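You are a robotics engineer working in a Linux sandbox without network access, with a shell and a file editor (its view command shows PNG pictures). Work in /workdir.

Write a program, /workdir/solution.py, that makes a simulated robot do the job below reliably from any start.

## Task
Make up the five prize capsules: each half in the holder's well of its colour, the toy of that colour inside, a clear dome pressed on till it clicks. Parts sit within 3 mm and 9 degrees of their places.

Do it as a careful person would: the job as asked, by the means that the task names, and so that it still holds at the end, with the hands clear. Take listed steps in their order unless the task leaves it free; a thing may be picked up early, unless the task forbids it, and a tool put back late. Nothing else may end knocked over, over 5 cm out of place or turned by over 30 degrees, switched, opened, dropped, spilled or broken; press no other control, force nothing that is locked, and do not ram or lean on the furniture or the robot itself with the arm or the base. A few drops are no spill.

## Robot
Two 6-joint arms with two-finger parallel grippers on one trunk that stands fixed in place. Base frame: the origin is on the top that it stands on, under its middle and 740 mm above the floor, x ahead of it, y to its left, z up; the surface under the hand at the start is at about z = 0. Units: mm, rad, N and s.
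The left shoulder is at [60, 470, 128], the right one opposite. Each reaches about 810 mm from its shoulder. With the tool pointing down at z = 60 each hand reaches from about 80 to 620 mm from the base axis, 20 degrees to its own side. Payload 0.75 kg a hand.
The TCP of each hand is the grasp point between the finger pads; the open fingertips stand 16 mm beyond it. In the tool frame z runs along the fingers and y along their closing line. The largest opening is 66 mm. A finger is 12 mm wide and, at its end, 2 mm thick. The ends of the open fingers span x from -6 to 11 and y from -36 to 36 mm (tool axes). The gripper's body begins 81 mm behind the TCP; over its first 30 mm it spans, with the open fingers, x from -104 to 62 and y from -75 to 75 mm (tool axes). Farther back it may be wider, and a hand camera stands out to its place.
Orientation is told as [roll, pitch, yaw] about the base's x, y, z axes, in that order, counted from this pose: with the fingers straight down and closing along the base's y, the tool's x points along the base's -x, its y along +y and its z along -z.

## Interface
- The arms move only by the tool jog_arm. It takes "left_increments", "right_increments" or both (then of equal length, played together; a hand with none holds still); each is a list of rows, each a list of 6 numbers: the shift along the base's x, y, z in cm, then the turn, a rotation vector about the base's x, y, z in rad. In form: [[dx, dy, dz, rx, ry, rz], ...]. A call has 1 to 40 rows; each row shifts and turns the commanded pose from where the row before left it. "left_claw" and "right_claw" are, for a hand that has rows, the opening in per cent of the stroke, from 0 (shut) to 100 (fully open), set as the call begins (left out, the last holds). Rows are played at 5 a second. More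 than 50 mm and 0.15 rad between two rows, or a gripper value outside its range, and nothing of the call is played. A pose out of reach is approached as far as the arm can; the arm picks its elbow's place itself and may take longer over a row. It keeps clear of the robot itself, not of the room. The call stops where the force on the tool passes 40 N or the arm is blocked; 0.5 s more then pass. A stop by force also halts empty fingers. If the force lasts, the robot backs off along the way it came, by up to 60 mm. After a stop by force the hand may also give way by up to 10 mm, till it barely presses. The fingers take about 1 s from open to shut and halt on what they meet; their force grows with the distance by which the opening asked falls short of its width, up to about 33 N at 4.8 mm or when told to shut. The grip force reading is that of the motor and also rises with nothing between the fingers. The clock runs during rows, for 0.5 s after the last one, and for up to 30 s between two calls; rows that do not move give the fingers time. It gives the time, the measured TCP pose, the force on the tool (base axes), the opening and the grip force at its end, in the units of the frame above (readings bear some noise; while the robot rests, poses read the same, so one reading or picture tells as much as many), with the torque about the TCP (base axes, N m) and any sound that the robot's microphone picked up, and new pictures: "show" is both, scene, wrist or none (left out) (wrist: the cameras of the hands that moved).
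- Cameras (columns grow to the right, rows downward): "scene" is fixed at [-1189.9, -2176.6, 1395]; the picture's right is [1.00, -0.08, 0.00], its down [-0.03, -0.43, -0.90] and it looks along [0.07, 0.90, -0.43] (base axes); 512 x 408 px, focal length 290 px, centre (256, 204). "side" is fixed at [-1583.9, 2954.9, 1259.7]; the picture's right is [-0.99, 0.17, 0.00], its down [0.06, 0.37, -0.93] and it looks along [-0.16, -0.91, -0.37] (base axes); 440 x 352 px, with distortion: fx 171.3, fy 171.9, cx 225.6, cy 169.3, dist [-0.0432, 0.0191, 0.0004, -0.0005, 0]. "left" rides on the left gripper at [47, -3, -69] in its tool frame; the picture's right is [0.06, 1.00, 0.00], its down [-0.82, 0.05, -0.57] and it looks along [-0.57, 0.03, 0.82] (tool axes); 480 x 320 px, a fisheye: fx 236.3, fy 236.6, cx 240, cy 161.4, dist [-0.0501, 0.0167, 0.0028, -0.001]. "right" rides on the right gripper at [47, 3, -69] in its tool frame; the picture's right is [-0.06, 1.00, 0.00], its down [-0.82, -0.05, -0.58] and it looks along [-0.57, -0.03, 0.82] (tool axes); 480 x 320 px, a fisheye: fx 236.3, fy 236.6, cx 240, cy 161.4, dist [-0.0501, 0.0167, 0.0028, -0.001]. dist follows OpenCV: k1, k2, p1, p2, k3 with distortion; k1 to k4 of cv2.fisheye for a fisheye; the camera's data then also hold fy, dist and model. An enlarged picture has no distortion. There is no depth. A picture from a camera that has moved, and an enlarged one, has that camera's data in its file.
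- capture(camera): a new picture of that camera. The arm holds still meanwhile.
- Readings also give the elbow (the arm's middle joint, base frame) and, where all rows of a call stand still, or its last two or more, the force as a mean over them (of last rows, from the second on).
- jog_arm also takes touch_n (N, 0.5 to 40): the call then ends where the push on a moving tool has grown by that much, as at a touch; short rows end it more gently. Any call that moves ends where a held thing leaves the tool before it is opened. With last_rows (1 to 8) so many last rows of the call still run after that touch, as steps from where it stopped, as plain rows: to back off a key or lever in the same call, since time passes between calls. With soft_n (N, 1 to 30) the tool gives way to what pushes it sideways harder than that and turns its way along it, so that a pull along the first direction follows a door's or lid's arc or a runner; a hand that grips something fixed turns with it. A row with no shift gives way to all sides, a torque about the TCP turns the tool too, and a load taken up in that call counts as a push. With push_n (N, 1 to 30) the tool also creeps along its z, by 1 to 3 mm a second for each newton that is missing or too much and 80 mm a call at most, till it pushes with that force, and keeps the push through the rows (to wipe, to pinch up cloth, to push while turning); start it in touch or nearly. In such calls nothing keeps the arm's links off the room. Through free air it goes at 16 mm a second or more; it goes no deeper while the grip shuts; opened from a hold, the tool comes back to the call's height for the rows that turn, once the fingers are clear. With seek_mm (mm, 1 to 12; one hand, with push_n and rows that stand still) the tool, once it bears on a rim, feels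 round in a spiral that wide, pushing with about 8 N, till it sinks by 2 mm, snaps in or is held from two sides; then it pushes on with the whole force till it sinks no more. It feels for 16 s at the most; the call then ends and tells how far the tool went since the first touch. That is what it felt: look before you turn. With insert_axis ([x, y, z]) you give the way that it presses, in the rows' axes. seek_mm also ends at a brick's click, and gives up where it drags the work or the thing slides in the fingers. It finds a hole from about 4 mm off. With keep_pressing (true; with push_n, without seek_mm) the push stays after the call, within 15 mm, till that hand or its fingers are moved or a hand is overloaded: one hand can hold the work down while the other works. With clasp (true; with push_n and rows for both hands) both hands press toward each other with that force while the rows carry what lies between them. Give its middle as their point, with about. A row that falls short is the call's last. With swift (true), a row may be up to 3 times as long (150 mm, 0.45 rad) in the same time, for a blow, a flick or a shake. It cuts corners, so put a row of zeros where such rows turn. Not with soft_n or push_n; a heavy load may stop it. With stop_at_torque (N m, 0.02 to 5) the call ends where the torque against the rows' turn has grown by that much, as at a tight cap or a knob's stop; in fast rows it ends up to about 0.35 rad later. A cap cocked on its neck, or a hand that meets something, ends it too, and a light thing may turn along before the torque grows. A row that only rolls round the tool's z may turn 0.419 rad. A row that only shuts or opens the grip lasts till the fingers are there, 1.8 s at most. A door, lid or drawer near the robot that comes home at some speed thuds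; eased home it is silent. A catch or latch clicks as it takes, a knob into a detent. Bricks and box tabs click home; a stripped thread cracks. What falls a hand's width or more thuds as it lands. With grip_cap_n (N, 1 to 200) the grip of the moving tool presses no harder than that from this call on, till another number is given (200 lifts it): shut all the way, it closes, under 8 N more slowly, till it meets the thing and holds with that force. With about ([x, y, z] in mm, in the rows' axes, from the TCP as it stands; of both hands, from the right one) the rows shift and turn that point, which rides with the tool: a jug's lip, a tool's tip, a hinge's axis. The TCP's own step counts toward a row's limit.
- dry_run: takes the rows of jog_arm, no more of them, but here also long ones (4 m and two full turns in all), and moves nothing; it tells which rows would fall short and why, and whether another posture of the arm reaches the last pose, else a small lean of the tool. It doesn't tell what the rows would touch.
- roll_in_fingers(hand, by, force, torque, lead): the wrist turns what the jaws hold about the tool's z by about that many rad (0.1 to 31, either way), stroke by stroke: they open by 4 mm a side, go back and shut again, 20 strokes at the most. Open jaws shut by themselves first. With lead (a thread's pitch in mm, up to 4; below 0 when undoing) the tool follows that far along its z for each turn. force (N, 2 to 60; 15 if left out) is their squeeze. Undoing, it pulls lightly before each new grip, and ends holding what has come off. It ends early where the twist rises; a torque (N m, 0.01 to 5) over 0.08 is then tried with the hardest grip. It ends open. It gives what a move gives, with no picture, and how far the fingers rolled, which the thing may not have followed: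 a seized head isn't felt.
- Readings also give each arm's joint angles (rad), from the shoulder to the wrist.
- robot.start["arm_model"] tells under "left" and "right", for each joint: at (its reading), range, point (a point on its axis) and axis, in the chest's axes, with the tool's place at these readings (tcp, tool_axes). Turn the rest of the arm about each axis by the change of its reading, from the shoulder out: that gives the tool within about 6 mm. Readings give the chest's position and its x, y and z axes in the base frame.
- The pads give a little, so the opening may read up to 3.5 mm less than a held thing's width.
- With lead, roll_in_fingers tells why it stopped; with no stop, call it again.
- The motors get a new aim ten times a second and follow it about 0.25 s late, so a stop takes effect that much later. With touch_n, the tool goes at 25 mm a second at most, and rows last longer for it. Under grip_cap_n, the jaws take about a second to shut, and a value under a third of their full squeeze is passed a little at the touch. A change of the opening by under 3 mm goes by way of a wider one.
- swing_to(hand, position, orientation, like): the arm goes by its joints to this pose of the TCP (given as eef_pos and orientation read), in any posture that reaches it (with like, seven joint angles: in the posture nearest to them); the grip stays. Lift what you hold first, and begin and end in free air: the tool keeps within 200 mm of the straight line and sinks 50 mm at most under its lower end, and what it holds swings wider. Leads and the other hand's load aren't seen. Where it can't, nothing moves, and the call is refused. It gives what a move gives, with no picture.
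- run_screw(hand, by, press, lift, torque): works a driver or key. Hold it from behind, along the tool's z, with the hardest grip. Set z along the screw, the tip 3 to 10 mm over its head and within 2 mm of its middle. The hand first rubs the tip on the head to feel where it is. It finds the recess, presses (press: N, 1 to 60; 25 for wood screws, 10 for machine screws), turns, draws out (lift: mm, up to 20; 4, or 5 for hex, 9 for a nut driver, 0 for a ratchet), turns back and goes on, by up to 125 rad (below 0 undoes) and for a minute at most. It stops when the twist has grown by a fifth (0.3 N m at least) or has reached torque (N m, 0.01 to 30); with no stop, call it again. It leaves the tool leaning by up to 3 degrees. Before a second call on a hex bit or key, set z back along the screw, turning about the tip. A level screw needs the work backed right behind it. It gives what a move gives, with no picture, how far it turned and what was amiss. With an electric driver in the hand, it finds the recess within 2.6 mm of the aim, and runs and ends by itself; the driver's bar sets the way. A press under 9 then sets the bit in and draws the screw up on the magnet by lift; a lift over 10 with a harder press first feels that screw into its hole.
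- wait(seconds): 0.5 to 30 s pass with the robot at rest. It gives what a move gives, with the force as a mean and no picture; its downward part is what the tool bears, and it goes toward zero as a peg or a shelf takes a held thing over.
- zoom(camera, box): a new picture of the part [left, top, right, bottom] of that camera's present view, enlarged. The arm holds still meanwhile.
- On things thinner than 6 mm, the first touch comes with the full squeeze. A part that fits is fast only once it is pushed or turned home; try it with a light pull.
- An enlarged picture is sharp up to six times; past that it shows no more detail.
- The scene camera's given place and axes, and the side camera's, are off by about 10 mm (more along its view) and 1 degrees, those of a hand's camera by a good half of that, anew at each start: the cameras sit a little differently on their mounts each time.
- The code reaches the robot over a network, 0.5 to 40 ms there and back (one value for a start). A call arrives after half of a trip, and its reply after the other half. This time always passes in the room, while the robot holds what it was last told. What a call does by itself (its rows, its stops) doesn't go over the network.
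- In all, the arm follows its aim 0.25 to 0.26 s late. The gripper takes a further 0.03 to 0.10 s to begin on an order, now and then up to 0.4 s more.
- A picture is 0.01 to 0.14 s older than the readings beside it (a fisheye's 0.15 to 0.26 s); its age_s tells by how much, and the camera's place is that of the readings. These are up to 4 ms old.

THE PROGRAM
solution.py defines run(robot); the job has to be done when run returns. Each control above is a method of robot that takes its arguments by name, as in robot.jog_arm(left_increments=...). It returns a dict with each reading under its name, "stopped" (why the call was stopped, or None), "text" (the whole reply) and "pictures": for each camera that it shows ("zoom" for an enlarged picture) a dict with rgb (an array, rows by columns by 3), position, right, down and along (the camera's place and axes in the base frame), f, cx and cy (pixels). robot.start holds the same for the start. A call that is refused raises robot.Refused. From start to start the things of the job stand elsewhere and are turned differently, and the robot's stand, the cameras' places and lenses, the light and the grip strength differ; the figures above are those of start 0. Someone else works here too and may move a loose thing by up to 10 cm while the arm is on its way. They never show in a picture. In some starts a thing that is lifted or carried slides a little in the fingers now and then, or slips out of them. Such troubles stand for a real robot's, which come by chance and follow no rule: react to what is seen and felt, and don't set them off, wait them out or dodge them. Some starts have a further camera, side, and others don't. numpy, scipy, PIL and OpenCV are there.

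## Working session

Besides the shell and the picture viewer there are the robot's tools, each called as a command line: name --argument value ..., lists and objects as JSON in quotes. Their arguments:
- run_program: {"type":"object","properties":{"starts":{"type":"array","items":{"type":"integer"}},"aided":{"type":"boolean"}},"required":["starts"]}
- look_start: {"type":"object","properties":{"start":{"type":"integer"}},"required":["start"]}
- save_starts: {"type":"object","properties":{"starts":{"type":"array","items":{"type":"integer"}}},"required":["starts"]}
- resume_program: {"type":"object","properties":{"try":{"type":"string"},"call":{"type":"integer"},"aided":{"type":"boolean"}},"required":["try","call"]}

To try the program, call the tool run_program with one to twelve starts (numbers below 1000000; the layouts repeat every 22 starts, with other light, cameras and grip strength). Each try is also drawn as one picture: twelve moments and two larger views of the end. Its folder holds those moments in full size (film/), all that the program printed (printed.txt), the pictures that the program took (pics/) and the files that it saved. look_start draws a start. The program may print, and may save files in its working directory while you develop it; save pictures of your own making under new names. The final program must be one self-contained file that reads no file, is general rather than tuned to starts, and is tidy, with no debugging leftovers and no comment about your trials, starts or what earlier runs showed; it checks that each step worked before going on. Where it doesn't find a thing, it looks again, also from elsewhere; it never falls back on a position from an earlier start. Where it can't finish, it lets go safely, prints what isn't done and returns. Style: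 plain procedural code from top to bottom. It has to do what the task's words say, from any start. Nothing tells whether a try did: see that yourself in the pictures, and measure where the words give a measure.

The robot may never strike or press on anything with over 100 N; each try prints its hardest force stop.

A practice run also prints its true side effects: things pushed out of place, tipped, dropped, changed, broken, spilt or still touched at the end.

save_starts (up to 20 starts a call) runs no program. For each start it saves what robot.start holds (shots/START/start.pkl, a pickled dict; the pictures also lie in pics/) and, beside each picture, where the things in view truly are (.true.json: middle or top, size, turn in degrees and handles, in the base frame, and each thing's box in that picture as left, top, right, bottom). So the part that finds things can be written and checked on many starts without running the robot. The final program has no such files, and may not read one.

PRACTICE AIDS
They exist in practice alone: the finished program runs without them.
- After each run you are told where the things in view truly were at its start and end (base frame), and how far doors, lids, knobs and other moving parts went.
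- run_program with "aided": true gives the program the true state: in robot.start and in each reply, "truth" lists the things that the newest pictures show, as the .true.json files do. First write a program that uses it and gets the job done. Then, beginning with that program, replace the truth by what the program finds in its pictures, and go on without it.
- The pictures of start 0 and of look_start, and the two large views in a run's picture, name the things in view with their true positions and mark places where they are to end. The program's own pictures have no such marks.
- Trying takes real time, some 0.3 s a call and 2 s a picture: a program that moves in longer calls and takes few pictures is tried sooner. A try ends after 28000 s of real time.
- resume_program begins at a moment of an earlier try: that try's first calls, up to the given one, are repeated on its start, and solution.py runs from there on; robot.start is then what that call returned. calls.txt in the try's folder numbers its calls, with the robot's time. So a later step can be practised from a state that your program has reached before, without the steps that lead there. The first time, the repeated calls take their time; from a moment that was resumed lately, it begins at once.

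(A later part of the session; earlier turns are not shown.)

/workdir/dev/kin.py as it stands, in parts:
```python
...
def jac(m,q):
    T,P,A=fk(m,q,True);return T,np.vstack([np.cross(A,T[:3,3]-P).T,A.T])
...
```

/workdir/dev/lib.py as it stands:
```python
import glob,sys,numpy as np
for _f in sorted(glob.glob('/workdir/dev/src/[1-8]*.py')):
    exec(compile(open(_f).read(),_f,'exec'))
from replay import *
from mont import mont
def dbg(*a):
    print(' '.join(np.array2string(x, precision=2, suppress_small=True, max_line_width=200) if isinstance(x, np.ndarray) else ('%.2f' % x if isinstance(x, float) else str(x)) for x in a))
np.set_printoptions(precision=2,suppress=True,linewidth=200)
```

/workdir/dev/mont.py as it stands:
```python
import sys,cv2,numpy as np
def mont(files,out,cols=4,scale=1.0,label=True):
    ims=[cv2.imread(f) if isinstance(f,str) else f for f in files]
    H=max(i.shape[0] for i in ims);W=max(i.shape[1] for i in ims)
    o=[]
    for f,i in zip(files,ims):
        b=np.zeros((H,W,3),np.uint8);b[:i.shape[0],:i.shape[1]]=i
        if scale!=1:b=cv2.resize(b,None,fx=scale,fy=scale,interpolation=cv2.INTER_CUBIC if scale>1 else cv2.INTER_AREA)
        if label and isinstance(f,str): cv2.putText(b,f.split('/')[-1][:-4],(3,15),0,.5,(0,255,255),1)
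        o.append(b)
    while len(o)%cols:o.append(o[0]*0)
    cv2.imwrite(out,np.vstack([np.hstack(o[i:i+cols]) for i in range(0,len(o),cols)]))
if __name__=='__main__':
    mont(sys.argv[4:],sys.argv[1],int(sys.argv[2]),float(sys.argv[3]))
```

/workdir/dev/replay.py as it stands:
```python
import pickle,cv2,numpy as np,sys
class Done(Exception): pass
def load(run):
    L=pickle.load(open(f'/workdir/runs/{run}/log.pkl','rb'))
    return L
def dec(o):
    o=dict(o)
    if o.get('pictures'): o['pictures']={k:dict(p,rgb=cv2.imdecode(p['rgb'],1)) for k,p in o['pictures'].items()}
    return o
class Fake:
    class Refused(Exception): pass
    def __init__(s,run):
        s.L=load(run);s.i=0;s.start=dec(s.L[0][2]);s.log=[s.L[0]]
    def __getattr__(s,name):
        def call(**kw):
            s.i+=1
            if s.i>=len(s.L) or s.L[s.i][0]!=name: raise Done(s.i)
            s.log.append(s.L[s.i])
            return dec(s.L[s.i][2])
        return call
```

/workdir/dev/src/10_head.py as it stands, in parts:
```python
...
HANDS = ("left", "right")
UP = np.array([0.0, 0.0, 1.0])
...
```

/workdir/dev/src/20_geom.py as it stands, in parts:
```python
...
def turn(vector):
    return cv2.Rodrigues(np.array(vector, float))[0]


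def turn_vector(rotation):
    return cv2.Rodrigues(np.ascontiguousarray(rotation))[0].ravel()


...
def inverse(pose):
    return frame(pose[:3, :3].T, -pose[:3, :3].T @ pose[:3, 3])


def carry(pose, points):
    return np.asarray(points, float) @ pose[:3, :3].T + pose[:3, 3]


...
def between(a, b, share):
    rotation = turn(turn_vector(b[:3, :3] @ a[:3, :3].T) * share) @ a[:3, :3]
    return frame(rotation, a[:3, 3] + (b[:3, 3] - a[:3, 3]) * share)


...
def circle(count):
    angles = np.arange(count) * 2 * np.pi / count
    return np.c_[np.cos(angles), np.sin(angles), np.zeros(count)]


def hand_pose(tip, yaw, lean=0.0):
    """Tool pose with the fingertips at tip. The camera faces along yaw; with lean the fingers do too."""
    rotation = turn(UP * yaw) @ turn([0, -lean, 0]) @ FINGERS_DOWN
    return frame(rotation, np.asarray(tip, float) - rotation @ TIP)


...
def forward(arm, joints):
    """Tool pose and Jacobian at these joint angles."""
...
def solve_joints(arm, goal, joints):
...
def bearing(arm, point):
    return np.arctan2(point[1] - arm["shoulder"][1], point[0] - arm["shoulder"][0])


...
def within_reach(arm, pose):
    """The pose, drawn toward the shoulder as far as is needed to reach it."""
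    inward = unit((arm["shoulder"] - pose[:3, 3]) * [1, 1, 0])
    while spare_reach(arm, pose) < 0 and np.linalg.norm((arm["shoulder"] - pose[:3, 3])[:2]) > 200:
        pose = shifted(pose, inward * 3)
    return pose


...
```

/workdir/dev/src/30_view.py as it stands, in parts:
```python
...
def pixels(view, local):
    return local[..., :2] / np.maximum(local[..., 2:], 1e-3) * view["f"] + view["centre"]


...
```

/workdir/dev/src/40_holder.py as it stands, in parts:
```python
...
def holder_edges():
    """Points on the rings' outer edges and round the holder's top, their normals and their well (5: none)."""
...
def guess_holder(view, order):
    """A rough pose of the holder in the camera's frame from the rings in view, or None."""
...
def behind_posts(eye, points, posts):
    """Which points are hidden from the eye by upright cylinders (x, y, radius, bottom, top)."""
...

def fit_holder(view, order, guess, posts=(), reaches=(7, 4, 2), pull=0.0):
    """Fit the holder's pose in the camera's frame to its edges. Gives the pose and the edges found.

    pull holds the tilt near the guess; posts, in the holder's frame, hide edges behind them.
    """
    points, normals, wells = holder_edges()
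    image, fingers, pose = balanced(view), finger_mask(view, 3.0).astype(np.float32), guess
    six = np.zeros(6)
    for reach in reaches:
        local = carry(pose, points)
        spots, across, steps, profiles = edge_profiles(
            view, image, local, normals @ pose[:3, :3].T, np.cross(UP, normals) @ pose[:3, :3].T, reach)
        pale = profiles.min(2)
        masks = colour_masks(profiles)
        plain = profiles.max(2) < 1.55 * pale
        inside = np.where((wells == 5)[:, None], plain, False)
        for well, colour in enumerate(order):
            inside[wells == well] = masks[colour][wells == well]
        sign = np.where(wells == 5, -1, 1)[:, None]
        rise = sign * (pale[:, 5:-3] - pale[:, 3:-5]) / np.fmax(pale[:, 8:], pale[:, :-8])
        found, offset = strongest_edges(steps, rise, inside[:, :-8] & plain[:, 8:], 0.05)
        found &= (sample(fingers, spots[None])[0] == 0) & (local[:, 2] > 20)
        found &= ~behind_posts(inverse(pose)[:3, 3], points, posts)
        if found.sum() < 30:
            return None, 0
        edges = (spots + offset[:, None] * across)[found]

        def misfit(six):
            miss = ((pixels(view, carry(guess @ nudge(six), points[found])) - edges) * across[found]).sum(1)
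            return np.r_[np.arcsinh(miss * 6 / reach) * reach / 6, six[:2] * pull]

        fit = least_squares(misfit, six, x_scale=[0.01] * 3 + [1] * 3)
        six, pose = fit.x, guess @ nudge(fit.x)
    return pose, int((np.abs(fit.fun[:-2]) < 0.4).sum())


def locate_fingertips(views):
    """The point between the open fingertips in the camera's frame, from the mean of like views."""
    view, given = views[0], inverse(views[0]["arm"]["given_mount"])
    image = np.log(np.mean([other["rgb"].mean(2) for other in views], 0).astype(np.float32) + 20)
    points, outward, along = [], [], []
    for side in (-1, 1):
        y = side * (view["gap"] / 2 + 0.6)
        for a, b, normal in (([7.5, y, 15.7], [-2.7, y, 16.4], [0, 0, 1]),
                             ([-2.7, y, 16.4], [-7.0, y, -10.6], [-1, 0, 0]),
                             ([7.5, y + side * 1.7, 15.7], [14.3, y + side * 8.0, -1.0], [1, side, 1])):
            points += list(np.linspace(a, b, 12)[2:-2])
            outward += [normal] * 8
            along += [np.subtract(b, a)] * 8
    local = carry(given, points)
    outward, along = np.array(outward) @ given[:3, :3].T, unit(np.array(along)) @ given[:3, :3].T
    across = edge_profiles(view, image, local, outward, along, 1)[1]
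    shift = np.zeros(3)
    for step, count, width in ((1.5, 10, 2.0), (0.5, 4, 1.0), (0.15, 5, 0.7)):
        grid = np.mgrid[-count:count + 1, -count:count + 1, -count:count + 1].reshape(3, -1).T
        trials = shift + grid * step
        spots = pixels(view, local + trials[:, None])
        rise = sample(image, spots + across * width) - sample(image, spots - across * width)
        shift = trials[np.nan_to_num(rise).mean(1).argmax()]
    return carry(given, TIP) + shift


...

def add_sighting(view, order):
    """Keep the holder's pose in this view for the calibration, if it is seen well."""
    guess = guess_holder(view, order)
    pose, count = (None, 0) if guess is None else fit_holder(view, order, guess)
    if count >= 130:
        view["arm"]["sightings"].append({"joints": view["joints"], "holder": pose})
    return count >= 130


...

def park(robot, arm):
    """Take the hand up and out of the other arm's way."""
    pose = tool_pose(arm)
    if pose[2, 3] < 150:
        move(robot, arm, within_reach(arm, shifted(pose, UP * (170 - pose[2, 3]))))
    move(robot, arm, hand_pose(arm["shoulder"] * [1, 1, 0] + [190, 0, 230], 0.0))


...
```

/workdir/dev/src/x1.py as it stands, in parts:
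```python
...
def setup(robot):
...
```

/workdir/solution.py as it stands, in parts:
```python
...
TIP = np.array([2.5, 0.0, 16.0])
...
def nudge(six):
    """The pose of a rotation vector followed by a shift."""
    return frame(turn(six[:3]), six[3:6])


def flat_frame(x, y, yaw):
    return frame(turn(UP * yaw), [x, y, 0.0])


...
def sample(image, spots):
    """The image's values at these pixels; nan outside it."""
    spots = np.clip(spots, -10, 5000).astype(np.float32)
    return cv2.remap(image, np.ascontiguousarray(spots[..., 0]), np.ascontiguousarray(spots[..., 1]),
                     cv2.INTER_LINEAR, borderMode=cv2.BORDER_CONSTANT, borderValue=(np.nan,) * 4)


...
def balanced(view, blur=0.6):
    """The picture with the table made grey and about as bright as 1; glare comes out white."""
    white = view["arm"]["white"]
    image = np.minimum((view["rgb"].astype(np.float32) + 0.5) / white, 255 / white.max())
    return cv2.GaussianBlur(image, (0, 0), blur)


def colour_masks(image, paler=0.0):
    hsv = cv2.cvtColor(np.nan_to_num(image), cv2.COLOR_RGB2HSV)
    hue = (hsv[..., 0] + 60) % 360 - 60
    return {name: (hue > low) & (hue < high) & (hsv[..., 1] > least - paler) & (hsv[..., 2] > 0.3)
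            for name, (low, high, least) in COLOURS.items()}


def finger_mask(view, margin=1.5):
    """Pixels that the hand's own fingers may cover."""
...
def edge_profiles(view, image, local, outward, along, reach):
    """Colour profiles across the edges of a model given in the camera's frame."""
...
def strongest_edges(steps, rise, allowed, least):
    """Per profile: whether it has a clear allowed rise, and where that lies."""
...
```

```bash
cd /workdir/dev; cat > t2.py <<'E'
exec(open('lib.py').read()); exec(open('src/x1.py').read())
import pickle
robot=Fake('007_start22')
arms,holder,order,V=setup(robot)
pickle.dump((arms,holder,order,V),open('s22.pkl','wb'))
for arm in arms:
    for s in arm['sightings']:
        e=inverse(holder)@forward(arm,s['joints']+arm['offsets'])[0]@arm['mount']@s['holder']
        dbg(arm['name'],np.linalg.norm(s['holder'][:3,3]),carry(e,UP*27)-UP*27,np.degrees(turn_vector(e[:3,:3])),s['joints'])
ims=[]
P,N,W=holder_edges()
for h in HANDS:
    for v in V[h][8:]:
        g=guess_holder(v,order); o=v['rgb'][...,::-1].copy()
        if g is not None:
            p,c=fit_holder(v,order,g); print(c)
            for u in pixels(v,carry(p,P)): cv2.circle(o,tuple((u*16).round().astype(int)),8,(0,0,0),-1,cv2.LINE_AA,4)
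        ims.append(o)
mont(ims,'../v/a.png',4,.85)
print(robot.L[74][2]['text']); print(robot.L[198][2].keys())
E
python3 t2.py | tail -62
```

```text
(0.5, 0.4, 100) True
(-0.5, 0.4, 100) True
(-0.8, 0, 90) True
(-0.2, 0.2, 60) True
tips [ 2.85  3.85 -1.3 ]
(0, 0, 130) True
(0.8, 0, 90) True
(0.5, 0.4, 100) True
(-0.5, 0.4, 100) True
(-0.8, 0, 90) True
(-0.2, 0.2, 60) False
tips [-2.15 -3.35 11.85]
[320.91  47.39] -91.09 [4.94 3.71 1.14 0.87 3.22 1.49 2.27] [2.14 4.84 1.26 1.81 2.08 3.1 ]
[-2.93 -0.74  0.29  8.02 -1.03  0.46] [ 50.88  -6.57 -65.15]
[-0.14 -0.11  0.02 -0.52 -0.52  2.4 ] [ 52.83   3.92 -78.8 ]
left 332.66 [ 0.83 -0.11 -1.16] [ 5.18 -0.07 -0.07] [ 1.01  0.45  0.85 -0.02  1.84  1.01]
left 245.98 [ 0.28 -0.44 -0.55] [ 2.13 -0.18 -0.04] [ 1.11  0.42  1.19 -0.18  1.53 -0.05]
left 207.90 [0.14 0.44 0.35] [-0.21 -0.08  0.13] [ 1.13  0.46  1.26 -0.2   1.42  0.77]
left 233.61 [-0.28  0.41 -0.59] [0.13 0.02 0.03] [ 1.29  0.11  1.8  -0.48  0.94  0.76]
left 226.61 [ 0.06 -0.56  0.55] [ 1.56  0.13 -0.01] [ 0.92  0.1   1.79  0.15  0.95 -0.87]
left 204.40 [0.07 0.06 0.07] [-0.28  0.34 -0.08] [ 1.1   0.45  1.27 -0.18  1.41 -0.87]
left 181.09 [-0.16 -0.04  0.03] [1.04 0.02 0.02] [ 1.08  0.29  1.63 -0.15  1.02 -0.29]
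right 351.84 [-0.06 -0.77  0.48] [2.51 0.3  0.  ] [ 1.01  0.46  0.83 -0.02  1.85  1.01]
right 265.21 [-0.44 -0.26 -1.61] [ 3.22  0.17 -0.07] [ 1.14  0.75  0.62 -0.02  1.78 -0.03]
right 221.20 [ 0.02 -0.18  0.11] [ 0.53 -0.29  0.02] [ 1.12  0.84  0.57 -0.01  1.73 -0.85]
right 233.09 [-0.38 -0.18  0.14] [ 0.93 -0.36 -0.06] [ 0.99  0.39  1.4   0.24  1.06 -0.76]
right 250.46 [ 0.58  1.19 -1.62] [ 0.59 -0.02 -0.14] [ 1.29  0.38  1.37 -0.33  1.09  0.72]
right 222.69 [-0.06  0.04  0.9 ] [0.21 0.73 0.12] [ 1.14  0.83  0.59 -0.03  1.72  0.78]
182
199
221
169
168
179
206
172
149
154
151
time: 101.4
left_eef_pos: [231.6, 309.0, 31.3]
left_orientation: [0.098, 0.032, -0.941]
left_wrist_force: [0.8, -0.6, 3.5]
left_mean force: [0.23, -0.1, 2.36]
left_moment: [0.02, -0.08, 0.01]
left_finger_gap: 47.4
left_grip_force: 12.7
left_joint angles: [0.84, -0.136, 0.0, 2.452, -0.134, 0.852, -0.014]
left_elbow: [72.1, 457.2, 433.0]
right_eef_pos: [252.1, -474.1, 256.8]
right_orientation: [-0.021, -0.023, 0.024]
right_wrist_force: [-0.3, -1.2, -0.1]
right_mean force: [0.3, 0.25, -1.42]
right_moment: [-0.03, -0.14, 0.0]
right_finger_gap: 65.9
right_grip_force: 0.0
right_joint angles: [-0.002, -0.56, 0.0, 1.988, -0.019, 1.691, -0.028]
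right_elbow: [-49.1, -470.0, 414.1]
left joints allow a turn about the tool's z of: [2.967, -2.967]
chest position: [-0.2, -0.1, 128.0]
chest axes: [[1.0, 0.0, 0.0], [0.0, 1.0, 0.0], [0.0, 0.0, 1.0]]
dict_keys(['stopped', 'text', 'time', 'left_eef_pos', 'left_orientation', 'left_wrist_force', 'left_moment', 'left_finger_gap', 'left_grip_force', 'left_joint angles', 'left_elbow', 'right_eef_pos', 'right_orientation', 'right_wrist_force', 'right_moment', 'right_finger_gap', 'right_grip_force', 'right_joint angles', 'right_elbow', "right joints allow a turn about the tool's z of", 'chest position', 'chest axes', 'heard', 'stopped in row 5 (right hand)', 'truth', 'pictures'])
```

View /workdir/v/a.png

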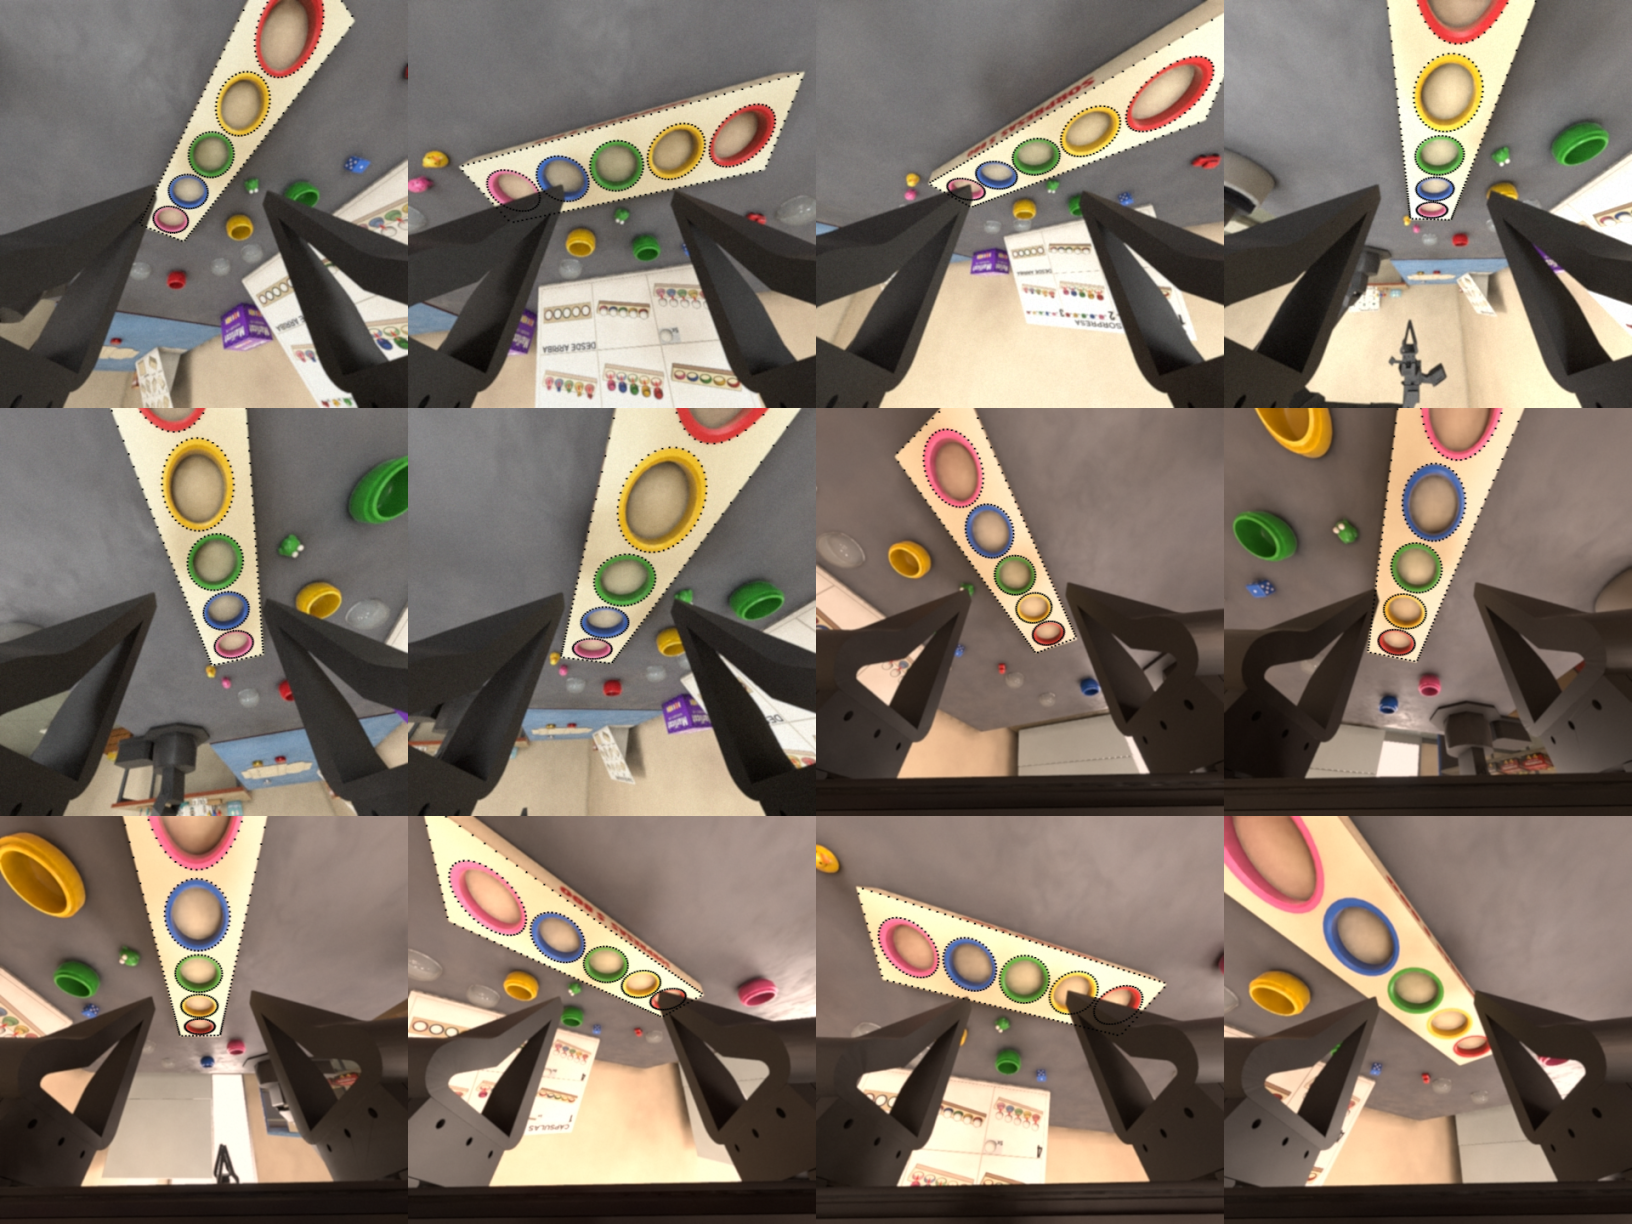

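```bash
cd /workdir/dev; python3 - <<'E'
p='src/40_holder.py'; s=open(p).read()
a=s.index('def fit_holder'); b=s.index('def locate_fingertips')
s=s[:a]+'''def fit_holder(view, order, guess, posts=(), reaches=(7, 4, 2), pull=0.0):
    """Fit the holder's pose in the camera's frame to its edges.

    Gives the pose, the number of edge points that agree with it and its covariance. pull holds
    the tilt near the guess; posts, in the holder's frame, hide edges behind them.
    """
    points, normals, wells = holder_edges()
    image, fingers, pose = balanced(view), finger_mask(view, 3.0).astype(np.float32), guess
    sign = np.where(wells == 5, -1, 1)
    values = np.zeros(7)   # the pose's change, then the pixels by which bright parts look too large
    for reach in reaches:
        local, eye = carry(pose, points), inverse(pose)[:3, 3]
        spots, across, steps, profiles = edge_profiles(
            view, image, local, normals @ pose[:3, :3].T, np.cross(UP, normals) @ pose[:3, :3].T, reach)
        pale = profiles.min(2)
        masks = colour_masks(profiles, 0.1)
        plain = profiles.max(2) < 1.55 * pale
        inside = plain & (wells == 5)[:, None]
        for well, colour in enumerate(order):
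            inside[wells == well] = masks[colour][wells == well]
        rise = sign[:, None] * (pale[:, 5:-3] - pale[:, 3:-5]) / np.fmax(pale[:, 8:], pale[:, :-8])
        found, offset = strongest_edges(steps, rise, inside[:, :-8] & plain[:, 8:], 0.05)
        found &= (sample(fingers, spots[None])[0] == 0) & (local[:, 2] > 20) & ~behind_posts(eye, points, posts)
        wall = ((pixels(view, carry(pose, points * [1, 1, 0])) - spots) * across).sum(1)
        found &= (wells < 5) | (wall < -0.5) | (wall > reach + 3)
        if found.sum() < 30:
            return None, 0, None
        edges = (spots + offset[:, None] * across)[found]

        def misfit(values):
            miss = ((pixels(view, carry(guess @ nudge(values), points[found])) - edges) * across[found]).sum(1)
            miss = miss - values[6] * sign[found]
            return np.r_[np.arcsinh(miss * 6 / reach) * reach / 6, values[:2] * pull, values[6]]

        fit = least_squares(misfit, values, x_scale=[0.01] * 3 + [1] * 4)
        values, pose = fit.x, guess @ nudge(fit.x)
    covariance = np.linalg.pinv(fit.jac.T @ fit.jac)[:6, :6] * 0.6 ** 2
    return pose, int((np.abs(fit.fun[:-3]) < 0.4).sum()), covariance


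'''+s[b:]
a=s.index('def add_sighting'); b=s.index('def park')
s=s[:a]+'''def add_sighting(view, order, guess=None):
    """Keep the holder's pose in this view for the calibration, if it is seen well."""
    guess = guess_holder(view, order) if guess is None else guess
    if guess is None:
        return False
    pose, count, covariance = fit_holder(view, order, guess)
    if count < 110:
        return False
    arm_play = np.diag([0.002] * 3 + [0.4] * 3) ** 2
    weight = np.linalg.cholesky(np.linalg.inv(covariance + arm_play)).T
    view["arm"]["sightings"].append({"joints": view["joints"], "holder": pose, "weight": weight})
    return True


def calibrate(arms):
    """Fit each arm's joint offsets and camera mount, and the holder's place, to all sightings.

    Gives the holder's pose and each arm's misses, in standard deviations.
    """
    arms = [arm for arm in arms if arm["sightings"]]
    last = arms[0]["sightings"][-1]
    seen = forward(arms[0], last["joints"] + arms[0]["offsets"])[0] @ arms[0]["mount"] @ last["holder"]
    spread = np.r_[[0.06] * 6, [0.012] * 3, [6.0] * 3]

    def misses(values):
        holder, result = flat_frame(*values[:3]), []
        for arm, own in zip(arms, values[3:].reshape(-1, 12)):
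            mount, rows = arm["given_mount"] @ nudge(own[6:]), []
            for sighting in arm["sightings"]:
                error = inverse(forward(arm, sighting["joints"] + own[:6])[0] @ mount @ sighting["holder"]) @ holder
                rows.append(sighting["weight"] @ np.r_[turn_vector(error[:3, :3]), error[:3, 3]])
            result.append((np.array(rows), (carry(mount, arm["tips"]) - TIP) / 0.3, own / spread))
        return result

    def misfit(values):
        return np.concatenate([np.r_[np.arcsinh(rows.ravel() / 2) * 2, tips, prior]
                               for rows, tips, prior in misses(values)])

    values = np.r_[seen[:2, 3], np.arctan2(seen[1, 0], seen[0, 0])]
    for arm in arms:
        mount = inverse(arm["given_mount"]) @ arm["mount"]
        values = np.r_[values, arm["offsets"], turn_vector(mount[:3, :3]), mount[:3, 3]]
    scales = np.r_[10, 10, 0.05, np.tile(spread, len(arms))]
    values = least_squares(misfit, values, x_scale=scales, ftol=1e-4, max_nfev=25).x
    for arm, own in zip(arms, values[3:].reshape(-1, 12)):
        arm["offsets"], arm["mount"] = own[:6], arm["given_mount"] @ nudge(own[6:])
    return flat_frame(*values[:3]), [np.abs(rows).max(1) for rows, _, _ in misses(values)]


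'''+s[b:]
open(p,'w').write(s)
E
cat > t2.py <<'E'
exec(open('lib.py').read()); exec(open('src/x1.py').read())
import pickle
robot=Fake('007_start22')
arms,holder,order,V=setup(robot)
pickle.dump((arms,holder,order,V),open('s22.pkl','wb'))
for arm in arms:
    for s in arm['sightings']:
        e=inverse(holder)@forward(arm,s['joints']+arm['offsets'])[0]@arm['mount']@s['holder']
        dbg(arm['name'],np.linalg.norm(s['holder'][:3,3]),carry(e,UP*27)-UP*27,np.degrees(turn_vector(e[:3,:3])),np.sqrt(np.diag(np.linalg.inv(s['weight'].T@s['weight'])))*np.r_[[57.3]*3,1,1,1])
E
python3 t2.py | tail -17; sed -n 1,40p cal.py; python3 -c "
import pickle;L=pickle.load(open('../runs/005_start5/log.pkl','rb'));print(type(L),len(L));print(type(L[0]), L[0].keys() if isinstance(L[0],dict) else [type(x) for x in L[0]])"; cat ../runs/005_start5/solution.py | tail -30
```

```text
[322.59  47.58] -91.22 [1.16 0.52 0.73 0.93 0.7  0.86 0.57] [1.04 0.68 0.75 0.92 1.19 0.81 0.77]
[-3.01 -0.7   0.25  7.9  -1.09  0.2 ] [ 50.98  -6.54 -64.97]
[-0.11 -0.09 -0.03 -0.77 -0.6   2.42] [ 52.61   4.26 -78.95]
left 331.10 [ 0.4   0.42 -0.16] [ 0.28  0.09 -0.01] [0.52 0.17 0.13 0.41 0.46 0.46]
left 245.04 [ 0.19 -0.19  0.02] [-0.03 -0.04 -0.01] [0.38 0.14 0.13 0.41 0.44 0.45]
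left 207.85 [-0.07  0.07  0.12] [-0.01  0.02  0.09] [0.2  0.13 0.12 0.41 0.41 0.42]
left 233.11 [-0.09 -0.05 -0.12] [-0.04  0.14  0.06] [0.18 0.14 0.13 0.41 0.43 0.43]
left 226.75 [ 0.17 -0.26  0.31] [0.08 0.02 0.02] [0.34 0.14 0.12 0.42 0.42 0.44]
left 204.34 [-0.01  0.02 -0.12] [ 0.16  0.12 -0.04] [0.39 0.14 0.12 0.4  0.42 0.42]
left 180.86 [-0.21  0.01  0.07] [ 0.13  0.   -0.02] [0.23 0.14 0.13 0.4  0.42 0.42]
right 352.55 [-0.05 -0.27 -0.33] [-0.07  0.18  0.14] [0.44 0.17 0.12 0.42 0.44 0.52]
right 263.93 [-0.06  0.03 -0.24] [ 0.3   0.04 -0.02] [0.36 0.14 0.12 0.41 0.43 0.43]
right 221.30 [ 0.06 -0.07  0.27] [ 0.25 -0.11 -0.07] [0.41 0.14 0.12 0.4  0.43 0.43]
right 233.46 [-0.36 -0.11  0.06] [ 0.05 -0.12 -0.01] [0.39 0.14 0.12 0.42 0.42 0.44]
right 250.00 [ 0.31  0.43 -0.54] [ 0.23 -0.01  0.01] [0.2  0.15 0.14 0.41 0.45 0.45]
right 223.44 [0.07 0.   0.39] [0.19 0.14 0.06] [0.25 0.18 0.14 0.41 0.44 0.51]
right 193.50 [-0.06 -0.04 -0.04] [ 0.14 -0.02 -0.1 ] [0.23 0.14 0.13 0.4  0.42 0.43]
from hfit import *
from kin import *
np.set_printoptions(precision=2,suppress=True,linewidth=200)
P,N,K=hmodel(G)
for run in ['005_start0','005_start5','005_start13']:
    V,am=pickle.load(open(f'/workdir/dev/{run}.fit','rb'))
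    for h in('right','left'):
        m=model(am,h);W=[v for v in V if v['h']==h and v['name'] and v['ok'].sum()>150]
        for v in W:
            v['Tr']=tool_pose(v['st'],h);q=np.array(v['st'][h+'_joint angles'])[J];v['q']=ik(m,v['Tr'],q);v['dq']=v['q']-q
            v['X']=inv(v['Tr'])@v['C'];v['g']=grav(m,v['q'])
            v['qc']=ik(m,pose(Rot.from_euler('xyz',v['st']['cmd'][2]).as_matrix()@R0,v['st']['cmd'][1]),q)
            Tt=v['Hw']@inv(v['T'])@inv(v['X']);v['qt']=ik(m,Tt,v['q'])
        print(run,h,'fk-vs-reading mrad',np.abs([v['dq'] for v in W]).max(0)*1000,'mount',W[0]['X'][:3,3],np.std([v['X'][:3,3] for v in W],0))
        def cam(x,v):
            q=v['q']+x[:6]+x[15:21]*(v['g'])+x[21:27]*np.tanh((v['qc']-v['q'])/.001)
            return fk(m,q)@pose(rot(x[6:9]),x[9:12])@v['X']
        def Hw(x,v): return v['Hw']@pose(rot([0,0,x[12]]),[x[13],x[14],0])
        for name,use in(('off',(1,0,0)),('off+grav',(1,1,0)),('off+grav+lash',(1,1,1))):
            sig=np.r_[[.1]*6,[.02]*3,[5]*3,.006,.3,.3,[.02*use[1]+1e-7]*6,[.02*use[2]+1e-7]*6]
            def res(x):
                out=[x/sig]
                for v in W:
                    D=inv(v['T'])@inv(cam(x,v))@Hw(x,v)
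                    mid=app(inv(v['T'])@inv(v['X']),[0,0,0]);mid[2]=27
                    out.append(np.r_[(app(D,mid)-mid)/.7,rotvec(D[:3,:3])/.005])
                return np.concatenate(out)
            s=least_squares(res,np.zeros(27),x_scale=sig,loss='soft_l1');r=s.fun[27:].reshape(-1,6)
            print('  ',name,'rms mm',r[:,:3].std(0)*.7,'deg',np.degrees(r[:,3:].std(0)*.005))
        x=s.x;print('   off',np.degrees(x[:6]),'mount',np.degrees(x[6:9]),x[9:12],'grav deg/Nm',np.degrees(x[15:21]),'lash',np.degrees(x[21:27]))
<class 'list'> 193
<class 'dict'> dict_keys(['stopped', 'text', 'time', 'left_eef_pos', 'left_orientation', 'left_wrist_force', 'left_moment', 'left_finger_gap', 'left_grip_force', 'left_joint angles', 'left_elbow', 'right_eef_pos', 'right_orientation', 'right_wrist_force', 'right_moment', 'right_finger_gap', 'right_grip_force', 'right_joint angles', 'right_elbow', 'chest position', 'chest axes', 'truth', 'pictures', 'arm_model'])
    x=X(robot)
    rng=np.random.default_rng(1)
    H=[t for t in robot.start['truth'] if t['name']=='capsule holder'][0]
    c=np.array(H['centre']);a=np.radians(H['yaw']);u=np.array([np.cos(a),np.sin(a),0])
    x.log.append(robot.start)
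    x.go('left',[250,400,250]);x.go('right',[250,-400,250])
    for h,sy in(('right',-1),('left',1)):
        S=np.array([60,470*sy,128.])
        x.go(h,[c[0]-20,c[1]+sy*130,200])
        n=0
        while n<26:
            p=c+u*rng.uniform(-200,200)+np.array([rng.uniform(-90,30),0,0]);p[2]=rng.choice([70,80,100,140,200])
            az=np.arctan2(p[1]-S[1],p[0]-S[0])
            lean=rng.choice([0,0,0.2,0.4]);yaw=az*rng.uniform(0.5,1.1) if lean>0 else az*rng.uniform(-0.2,1.5)
            e=eul(yaw,lean);R=Rot.from_euler('xyz',e).as_matrix()@R0
            if np.linalg.norm(p-200*R[:,2]-S)>590: continue
            n+=1
            x.go(h,p,e,still=3,tag='view')
            x.zoom(h,[60,0,420,320],f'{h}{n}')
        # small moves
        p=np.array([c[0],c[1]+sy*70,110.]);e=eul(-sy*1.2,0)
        x.go(h,p,e,still=3)
        for ax,steps in((2,[-5]*6+[5]*6+[-10]*3),(0,[1.5]*6+[-1.5]*6),(1,[1.5]*6+[-1.5]*6)):
            for i,d in enumerate(steps):
                p[ax]+=d;x.go(h,p,e,still=1,tag='small',show='wrist')
        for i in range(4):
            o=robot.wait(seconds=2.0);print('wait',o[h+'_eef_pos'],o[h+'_orientation'])
        x.go(h,[p[0],p[1],200])
        x.go(h,[250,400*sy,250])
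    x.save()
```

```bash
cd /workdir/dev; cat > t3.py <<'E'
exec(open('lib.py').read())
import pickle
arms,holder,order,V=pickle.load(open('s22.pkl','rb'))
arm=arms[0]; arm['offsets']=np.zeros(6)
def vpose(arm,middle,twist,lean,height,aside=0,ahead=0):
    heading=bearing(arm,middle); yaw=heading+twist
    tip=middle+UP*height+turn(UP*heading)@[ahead,aside,0]-turn(UP*yaw)@[np.tan(lean)*height+10,0,0]
    return within_reach(arm,hand_pose(tip,yaw,lean))
def ik(p):
    b=bearing(arm,p[:3,3]); q=np.array([b*0+1.0,.3,1.3,0,1.4,0]); 
    p0=forward(arm,q)[0]
    for s in np.linspace(.1,1,10): q=solve_joints(arm,between(p0,p,s),q)
    return q
def ana(H,poses):
    Q=[ik(p) for p in poses]; rows=[]
    def f(x):
        hol=flat_frame(*(np.array(H)+x[:3])); m=arm['mount']@nudge(x[9:]); out=[]
        for q in Q:
            S=inverse(forward(arm,q)[0]@arm['mount'])@flat_frame(*H)
            e=inverse(forward(arm,q+x[3:9])[0]@m@S)@hol; d=np.linalg.norm(S[:3,3])/230
            out+=list(turn_vector(e[:3,:3])/np.radians([.3*d,.15,.13]))+list(e[:3,3]/.43)
        out+=list((carry(m,arm['tips'])-carry(arm['mount'],arm['tips']))/.3)+list(x[3:]/np.r_[[0.06]*6,[0.012]*3,[6.0]*3])+list(x[:2]/6)
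        return np.array(out)
    J=np.array([(f(np.eye(15)[i]*1e-5)-f(np.zeros(15)))/1e-5 for i in range(15)]).T; C=np.linalg.inv(J.T@J)
    res=[]
    for t in ([220,300,0],[250,470,0],[430,460,0],[500,150,0],[100,200,0],[300,-30,0]):
        q=ik(hand_pose(t,bearing(arm,t))); p,Jq=forward(arm,q); c=Jq@C[3:9,3:9]@Jq.T
        res.append('z%.1f t%.2f'%(np.sqrt(c[2,2]),np.degrees(np.sqrt(c[3,3]+c[4,4]))))
    print(np.sqrt(np.diag(C))[:2],res)
for H in ([317,51,-1.59],[150,-60,1.5],[300,-30,0.]):
    mid=np.r_[H[:2],27]; print(H)
    sv=[hand_pose([310,70,235],0,0)]
    ana(H,sv+[vpose(arm,mid,*a) for a in ((0,0,130),(0.8,0,90),(0.5,0.4,100),(-0.5,0.4,100),(-0.8,0,90),(-0.2,0.2,60))])
    ana(H,sv+[vpose(arm,mid,*a) for a in ((0,0,130,0,-170),(0.8,0,90,0,-60),(0.5,0.4,100,0,50),(-0.5,0.4,100,0,-100),(-0.8,0,90,0,0),(0,0,60,0,-200))])
    ana(H,sv+[vpose(arm,mid,*a) for a in ((0,0,130,0,-170),(0.8,0,90,0,-60),(0.5,0.4,100,0,50),(-0.5,0.4,100,0,-100),(-0.8,0,90,0,0),(0,0,60,0,-200),(0,0,200,0,-280),(0,-.3,150,0,-100))])
E
python3 t3.py
```

```text
[317, 51, -1.59]Traceback (most recent call last):
  File "/workdir/dev/t3.py", line 33, in <module>
    ana(H,sv+[vpose(arm,mid,*a) for a in ((0,0,130),(0.8,0,90),(0.5,0.4,100),(-0.5,0.4,100),(-0.8,0,90),(-0.2,0.2,60))])
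    ~~~^^^^^^^^^^^^^^^^^^^^^^^^^^^^^^^^^^^^^^^^^^^^^^^^^^^^^^^^^^^^^^^^^^^^^^^^^^^^^^^^^^^^^^^^^^^^^^^^^^^^^^^^^^^^^^^^^
  File "/workdir/dev/t3.py", line 24, in ana
    J=np.array([(f(np.eye(15)[i]*1e-5)-f(np.zeros(15)))/1e-5 for i in range(15)]).T; C=np.linalg.inv(J.T@J)
                                                                                       ~~~~~~~~~~~~~^^^^^^^
    ainv = _umath_linalg.inv(a, signature=signature)
    raise LinAlgError("Singular matrix")
numpy.linalg.LinAlgError: Singular matrix
```

```bash
cd /workdir/dev; cat > t4.py <<'E'
exec(open('lib.py').read())
L=load('007_start22'); ims=[];idx=[i for i,l in enumerate(L) if l[0]=='zoom' and i>64]
print(idx)
for i in idx:
    o=dec(L[i][2])['pictures']['zoom']['rgb'][...,::-1].copy(); cv2.putText(o,str(i),(3,25),0,.9,(0,255,255),2); ims.append(o)
mont(ims[:24],'../v/a.png',6,.6); mont(ims[24:],'../v/b.png',6,.6)
E
python3 t4.py
```

```text
[65, 68, 71, 73, 75, 77, 85, 86, 88, 91, 92, 95, 103, 105, 107, 109, 114, 115, 121, 123, 125, 127, 129, 132, 135, 138, 143, 147, 149, 151, 157, 158, 160, 163, 164, 167, 175, 179, 181, 183, 193, 194, 197, 199, 201, 203, 205, 208]
```

View /workdir/v/a.png

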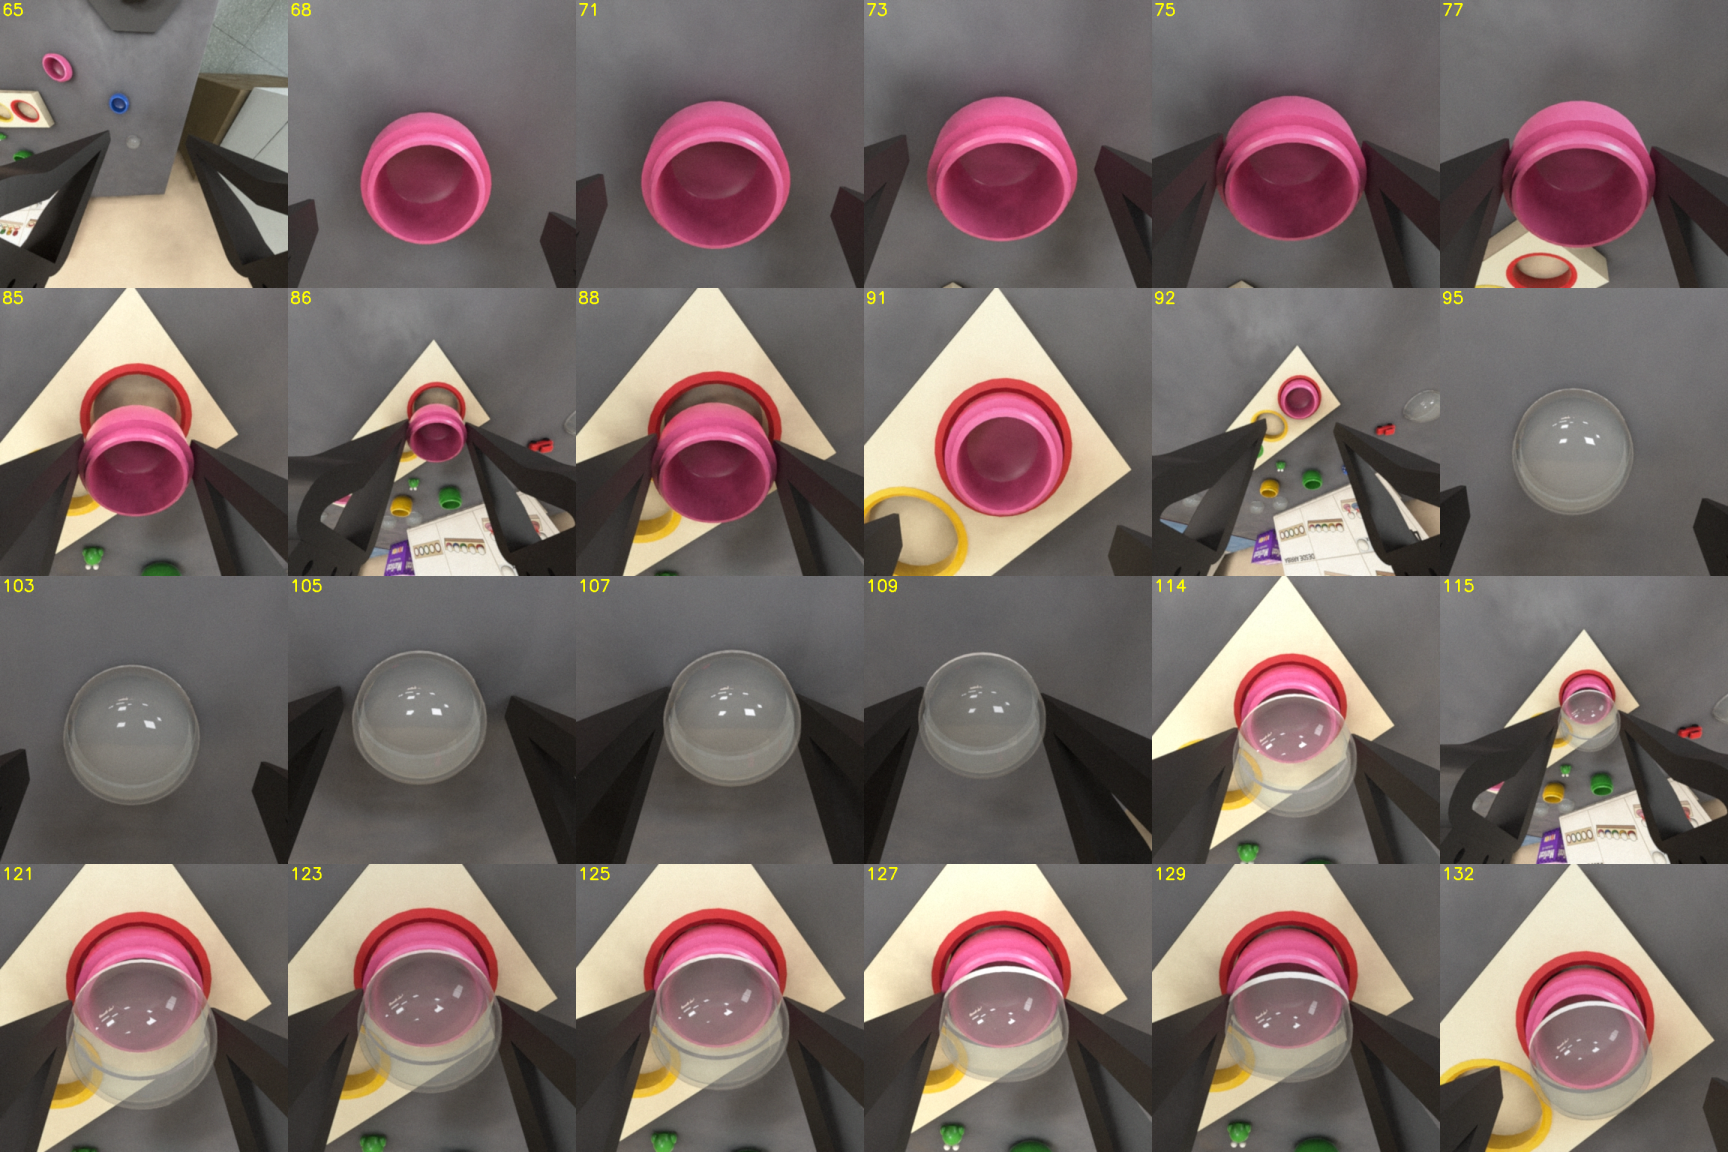

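View /workdir/v/b.png

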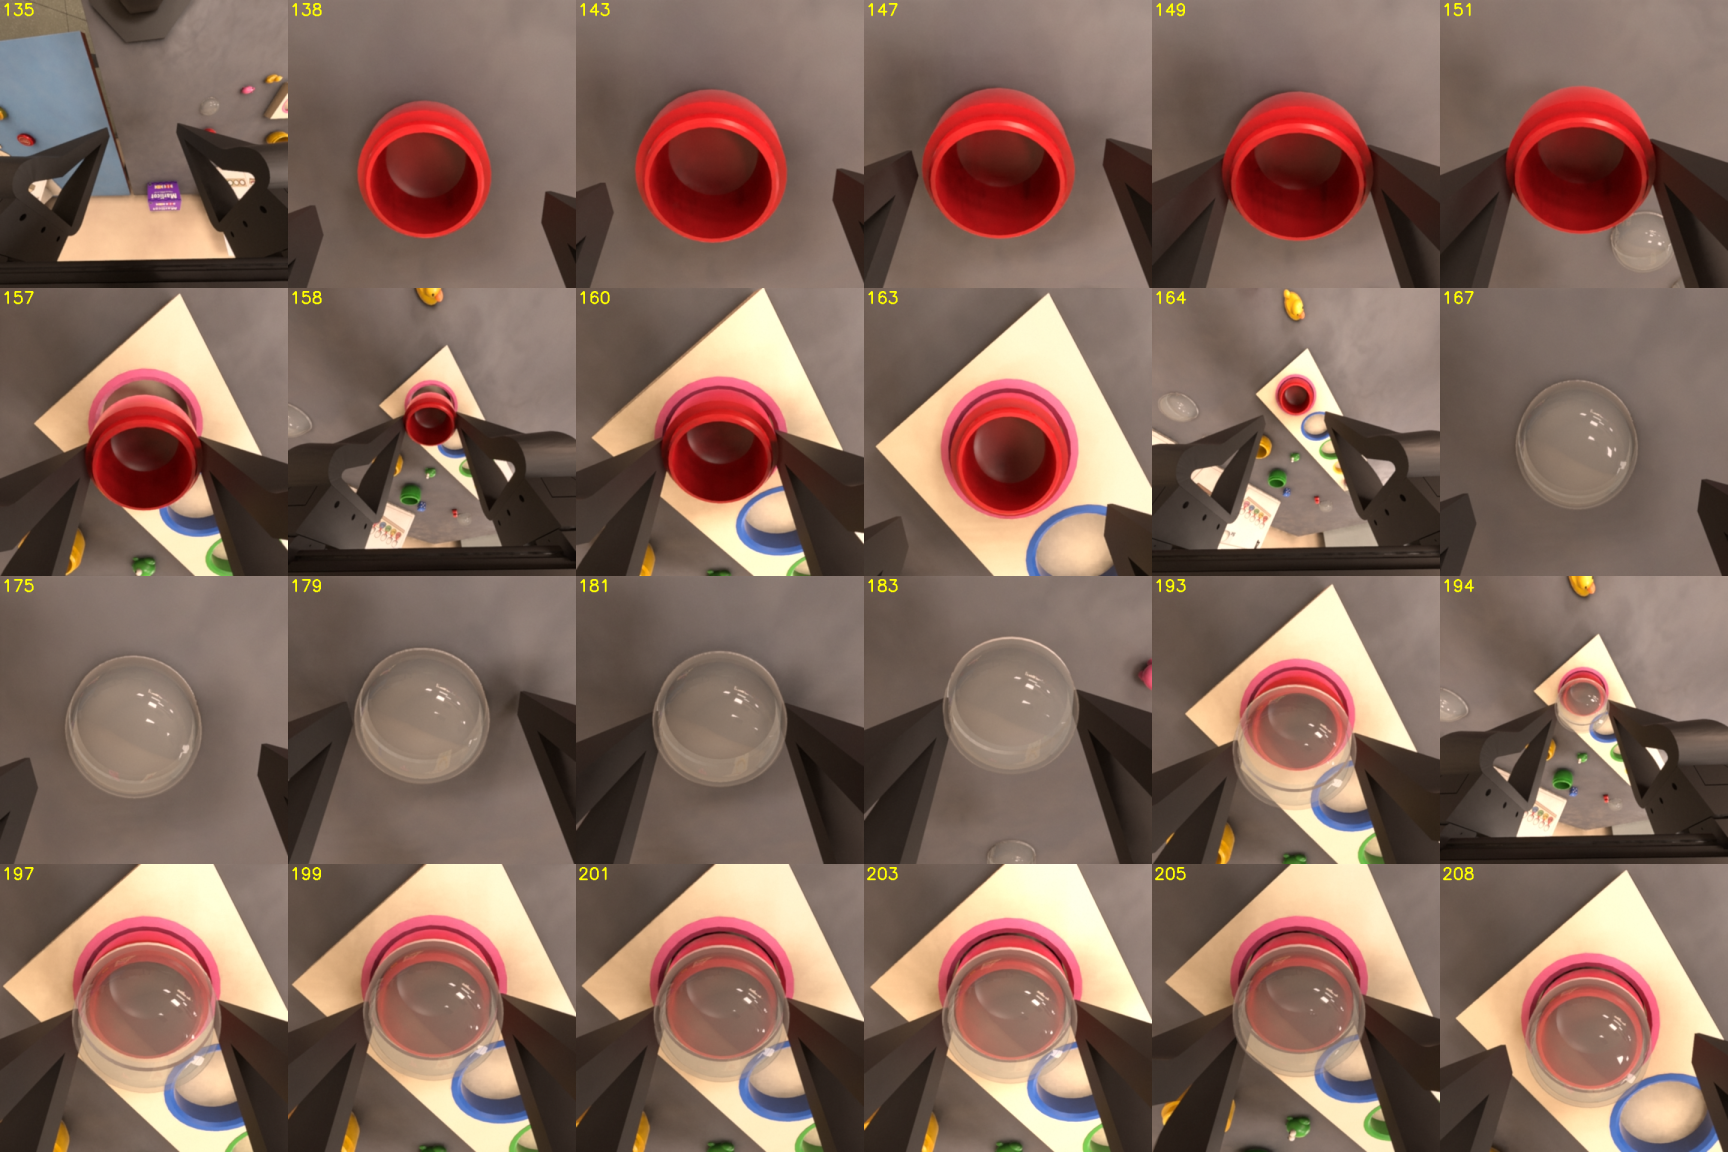

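```bash
cd /workdir/dev; python3 - <<'E'
p='src/20_geom.py'; s=open(p).read()
s=s.replace('''    return cv2.Rodrigues(np.ascontiguousarray(rotation))[0].ravel()
''','''    if np.trace(rotation) > 2.9999:
        return (rotation - rotation.T)[[2, 0, 1], [1, 2, 0]] / 2
    return cv2.Rodrigues(np.ascontiguousarray(rotation))[0].ravel()
''')
open(p,'w').write(s)
E
python3 t3.py
```

```text
[317, 51, -1.59]
[5.03 3.15] ['z0.2 t0.10', 'z0.3 t0.10', 'z0.3 t0.10', 'z0.5 t0.11', 'z0.2 t0.10', 'z0.5 t0.11']
[5.02 3.13] ['z0.2 t0.10', 'z0.3 t0.10', 'z0.3 t0.10', 'z0.5 t0.11', 'z0.2 t0.10', 'z0.5 t0.11']
[5.02 3.11] ['z0.2 t0.09', 'z0.2 t0.09', 'z0.2 t0.09', 'z0.4 t0.10', 'z0.2 t0.09', 'z0.4 t0.10']
[150, -60, 1.5]
[5.82 1.17] ['z0.3 t0.10', 'z0.3 t0.10', 'z0.2 t0.10', 'z0.4 t0.11', 'z0.2 t0.10', 'z0.4 t0.11']
[5.82 1.18] ['z0.2 t0.10', 'z0.3 t0.10', 'z0.3 t0.10', 'z0.4 t0.11', 'z0.2 t0.10', 'z0.4 t0.11']
[5.82 1.1 ] ['z0.2 t0.09', 'z0.2 t0.09', 'z0.2 t0.09', 'z0.4 t0.10', 'z0.2 t0.09', 'z0.4 t0.10']
[300, -30, 0.0]
[5.33 2.63] ['z0.3 t0.10', 'z0.3 t0.10', 'z0.2 t0.10', 'z0.4 t0.11', 'z0.2 t0.10', 'z0.4 t0.11']
[5.33 2.63] ['z0.2 t0.10', 'z0.3 t0.10', 'z0.2 t0.10', 'z0.4 t0.11', 'z0.2 t0.10', 'z0.4 t0.11']
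[5.33 2.6 ] ['z0.2 t0.09', 'z0.2 t0.09', 'z0.2 t0.09', 'z0.3 t0.10', 'z0.2 t0.09', 'z0.4 t0.10']
```

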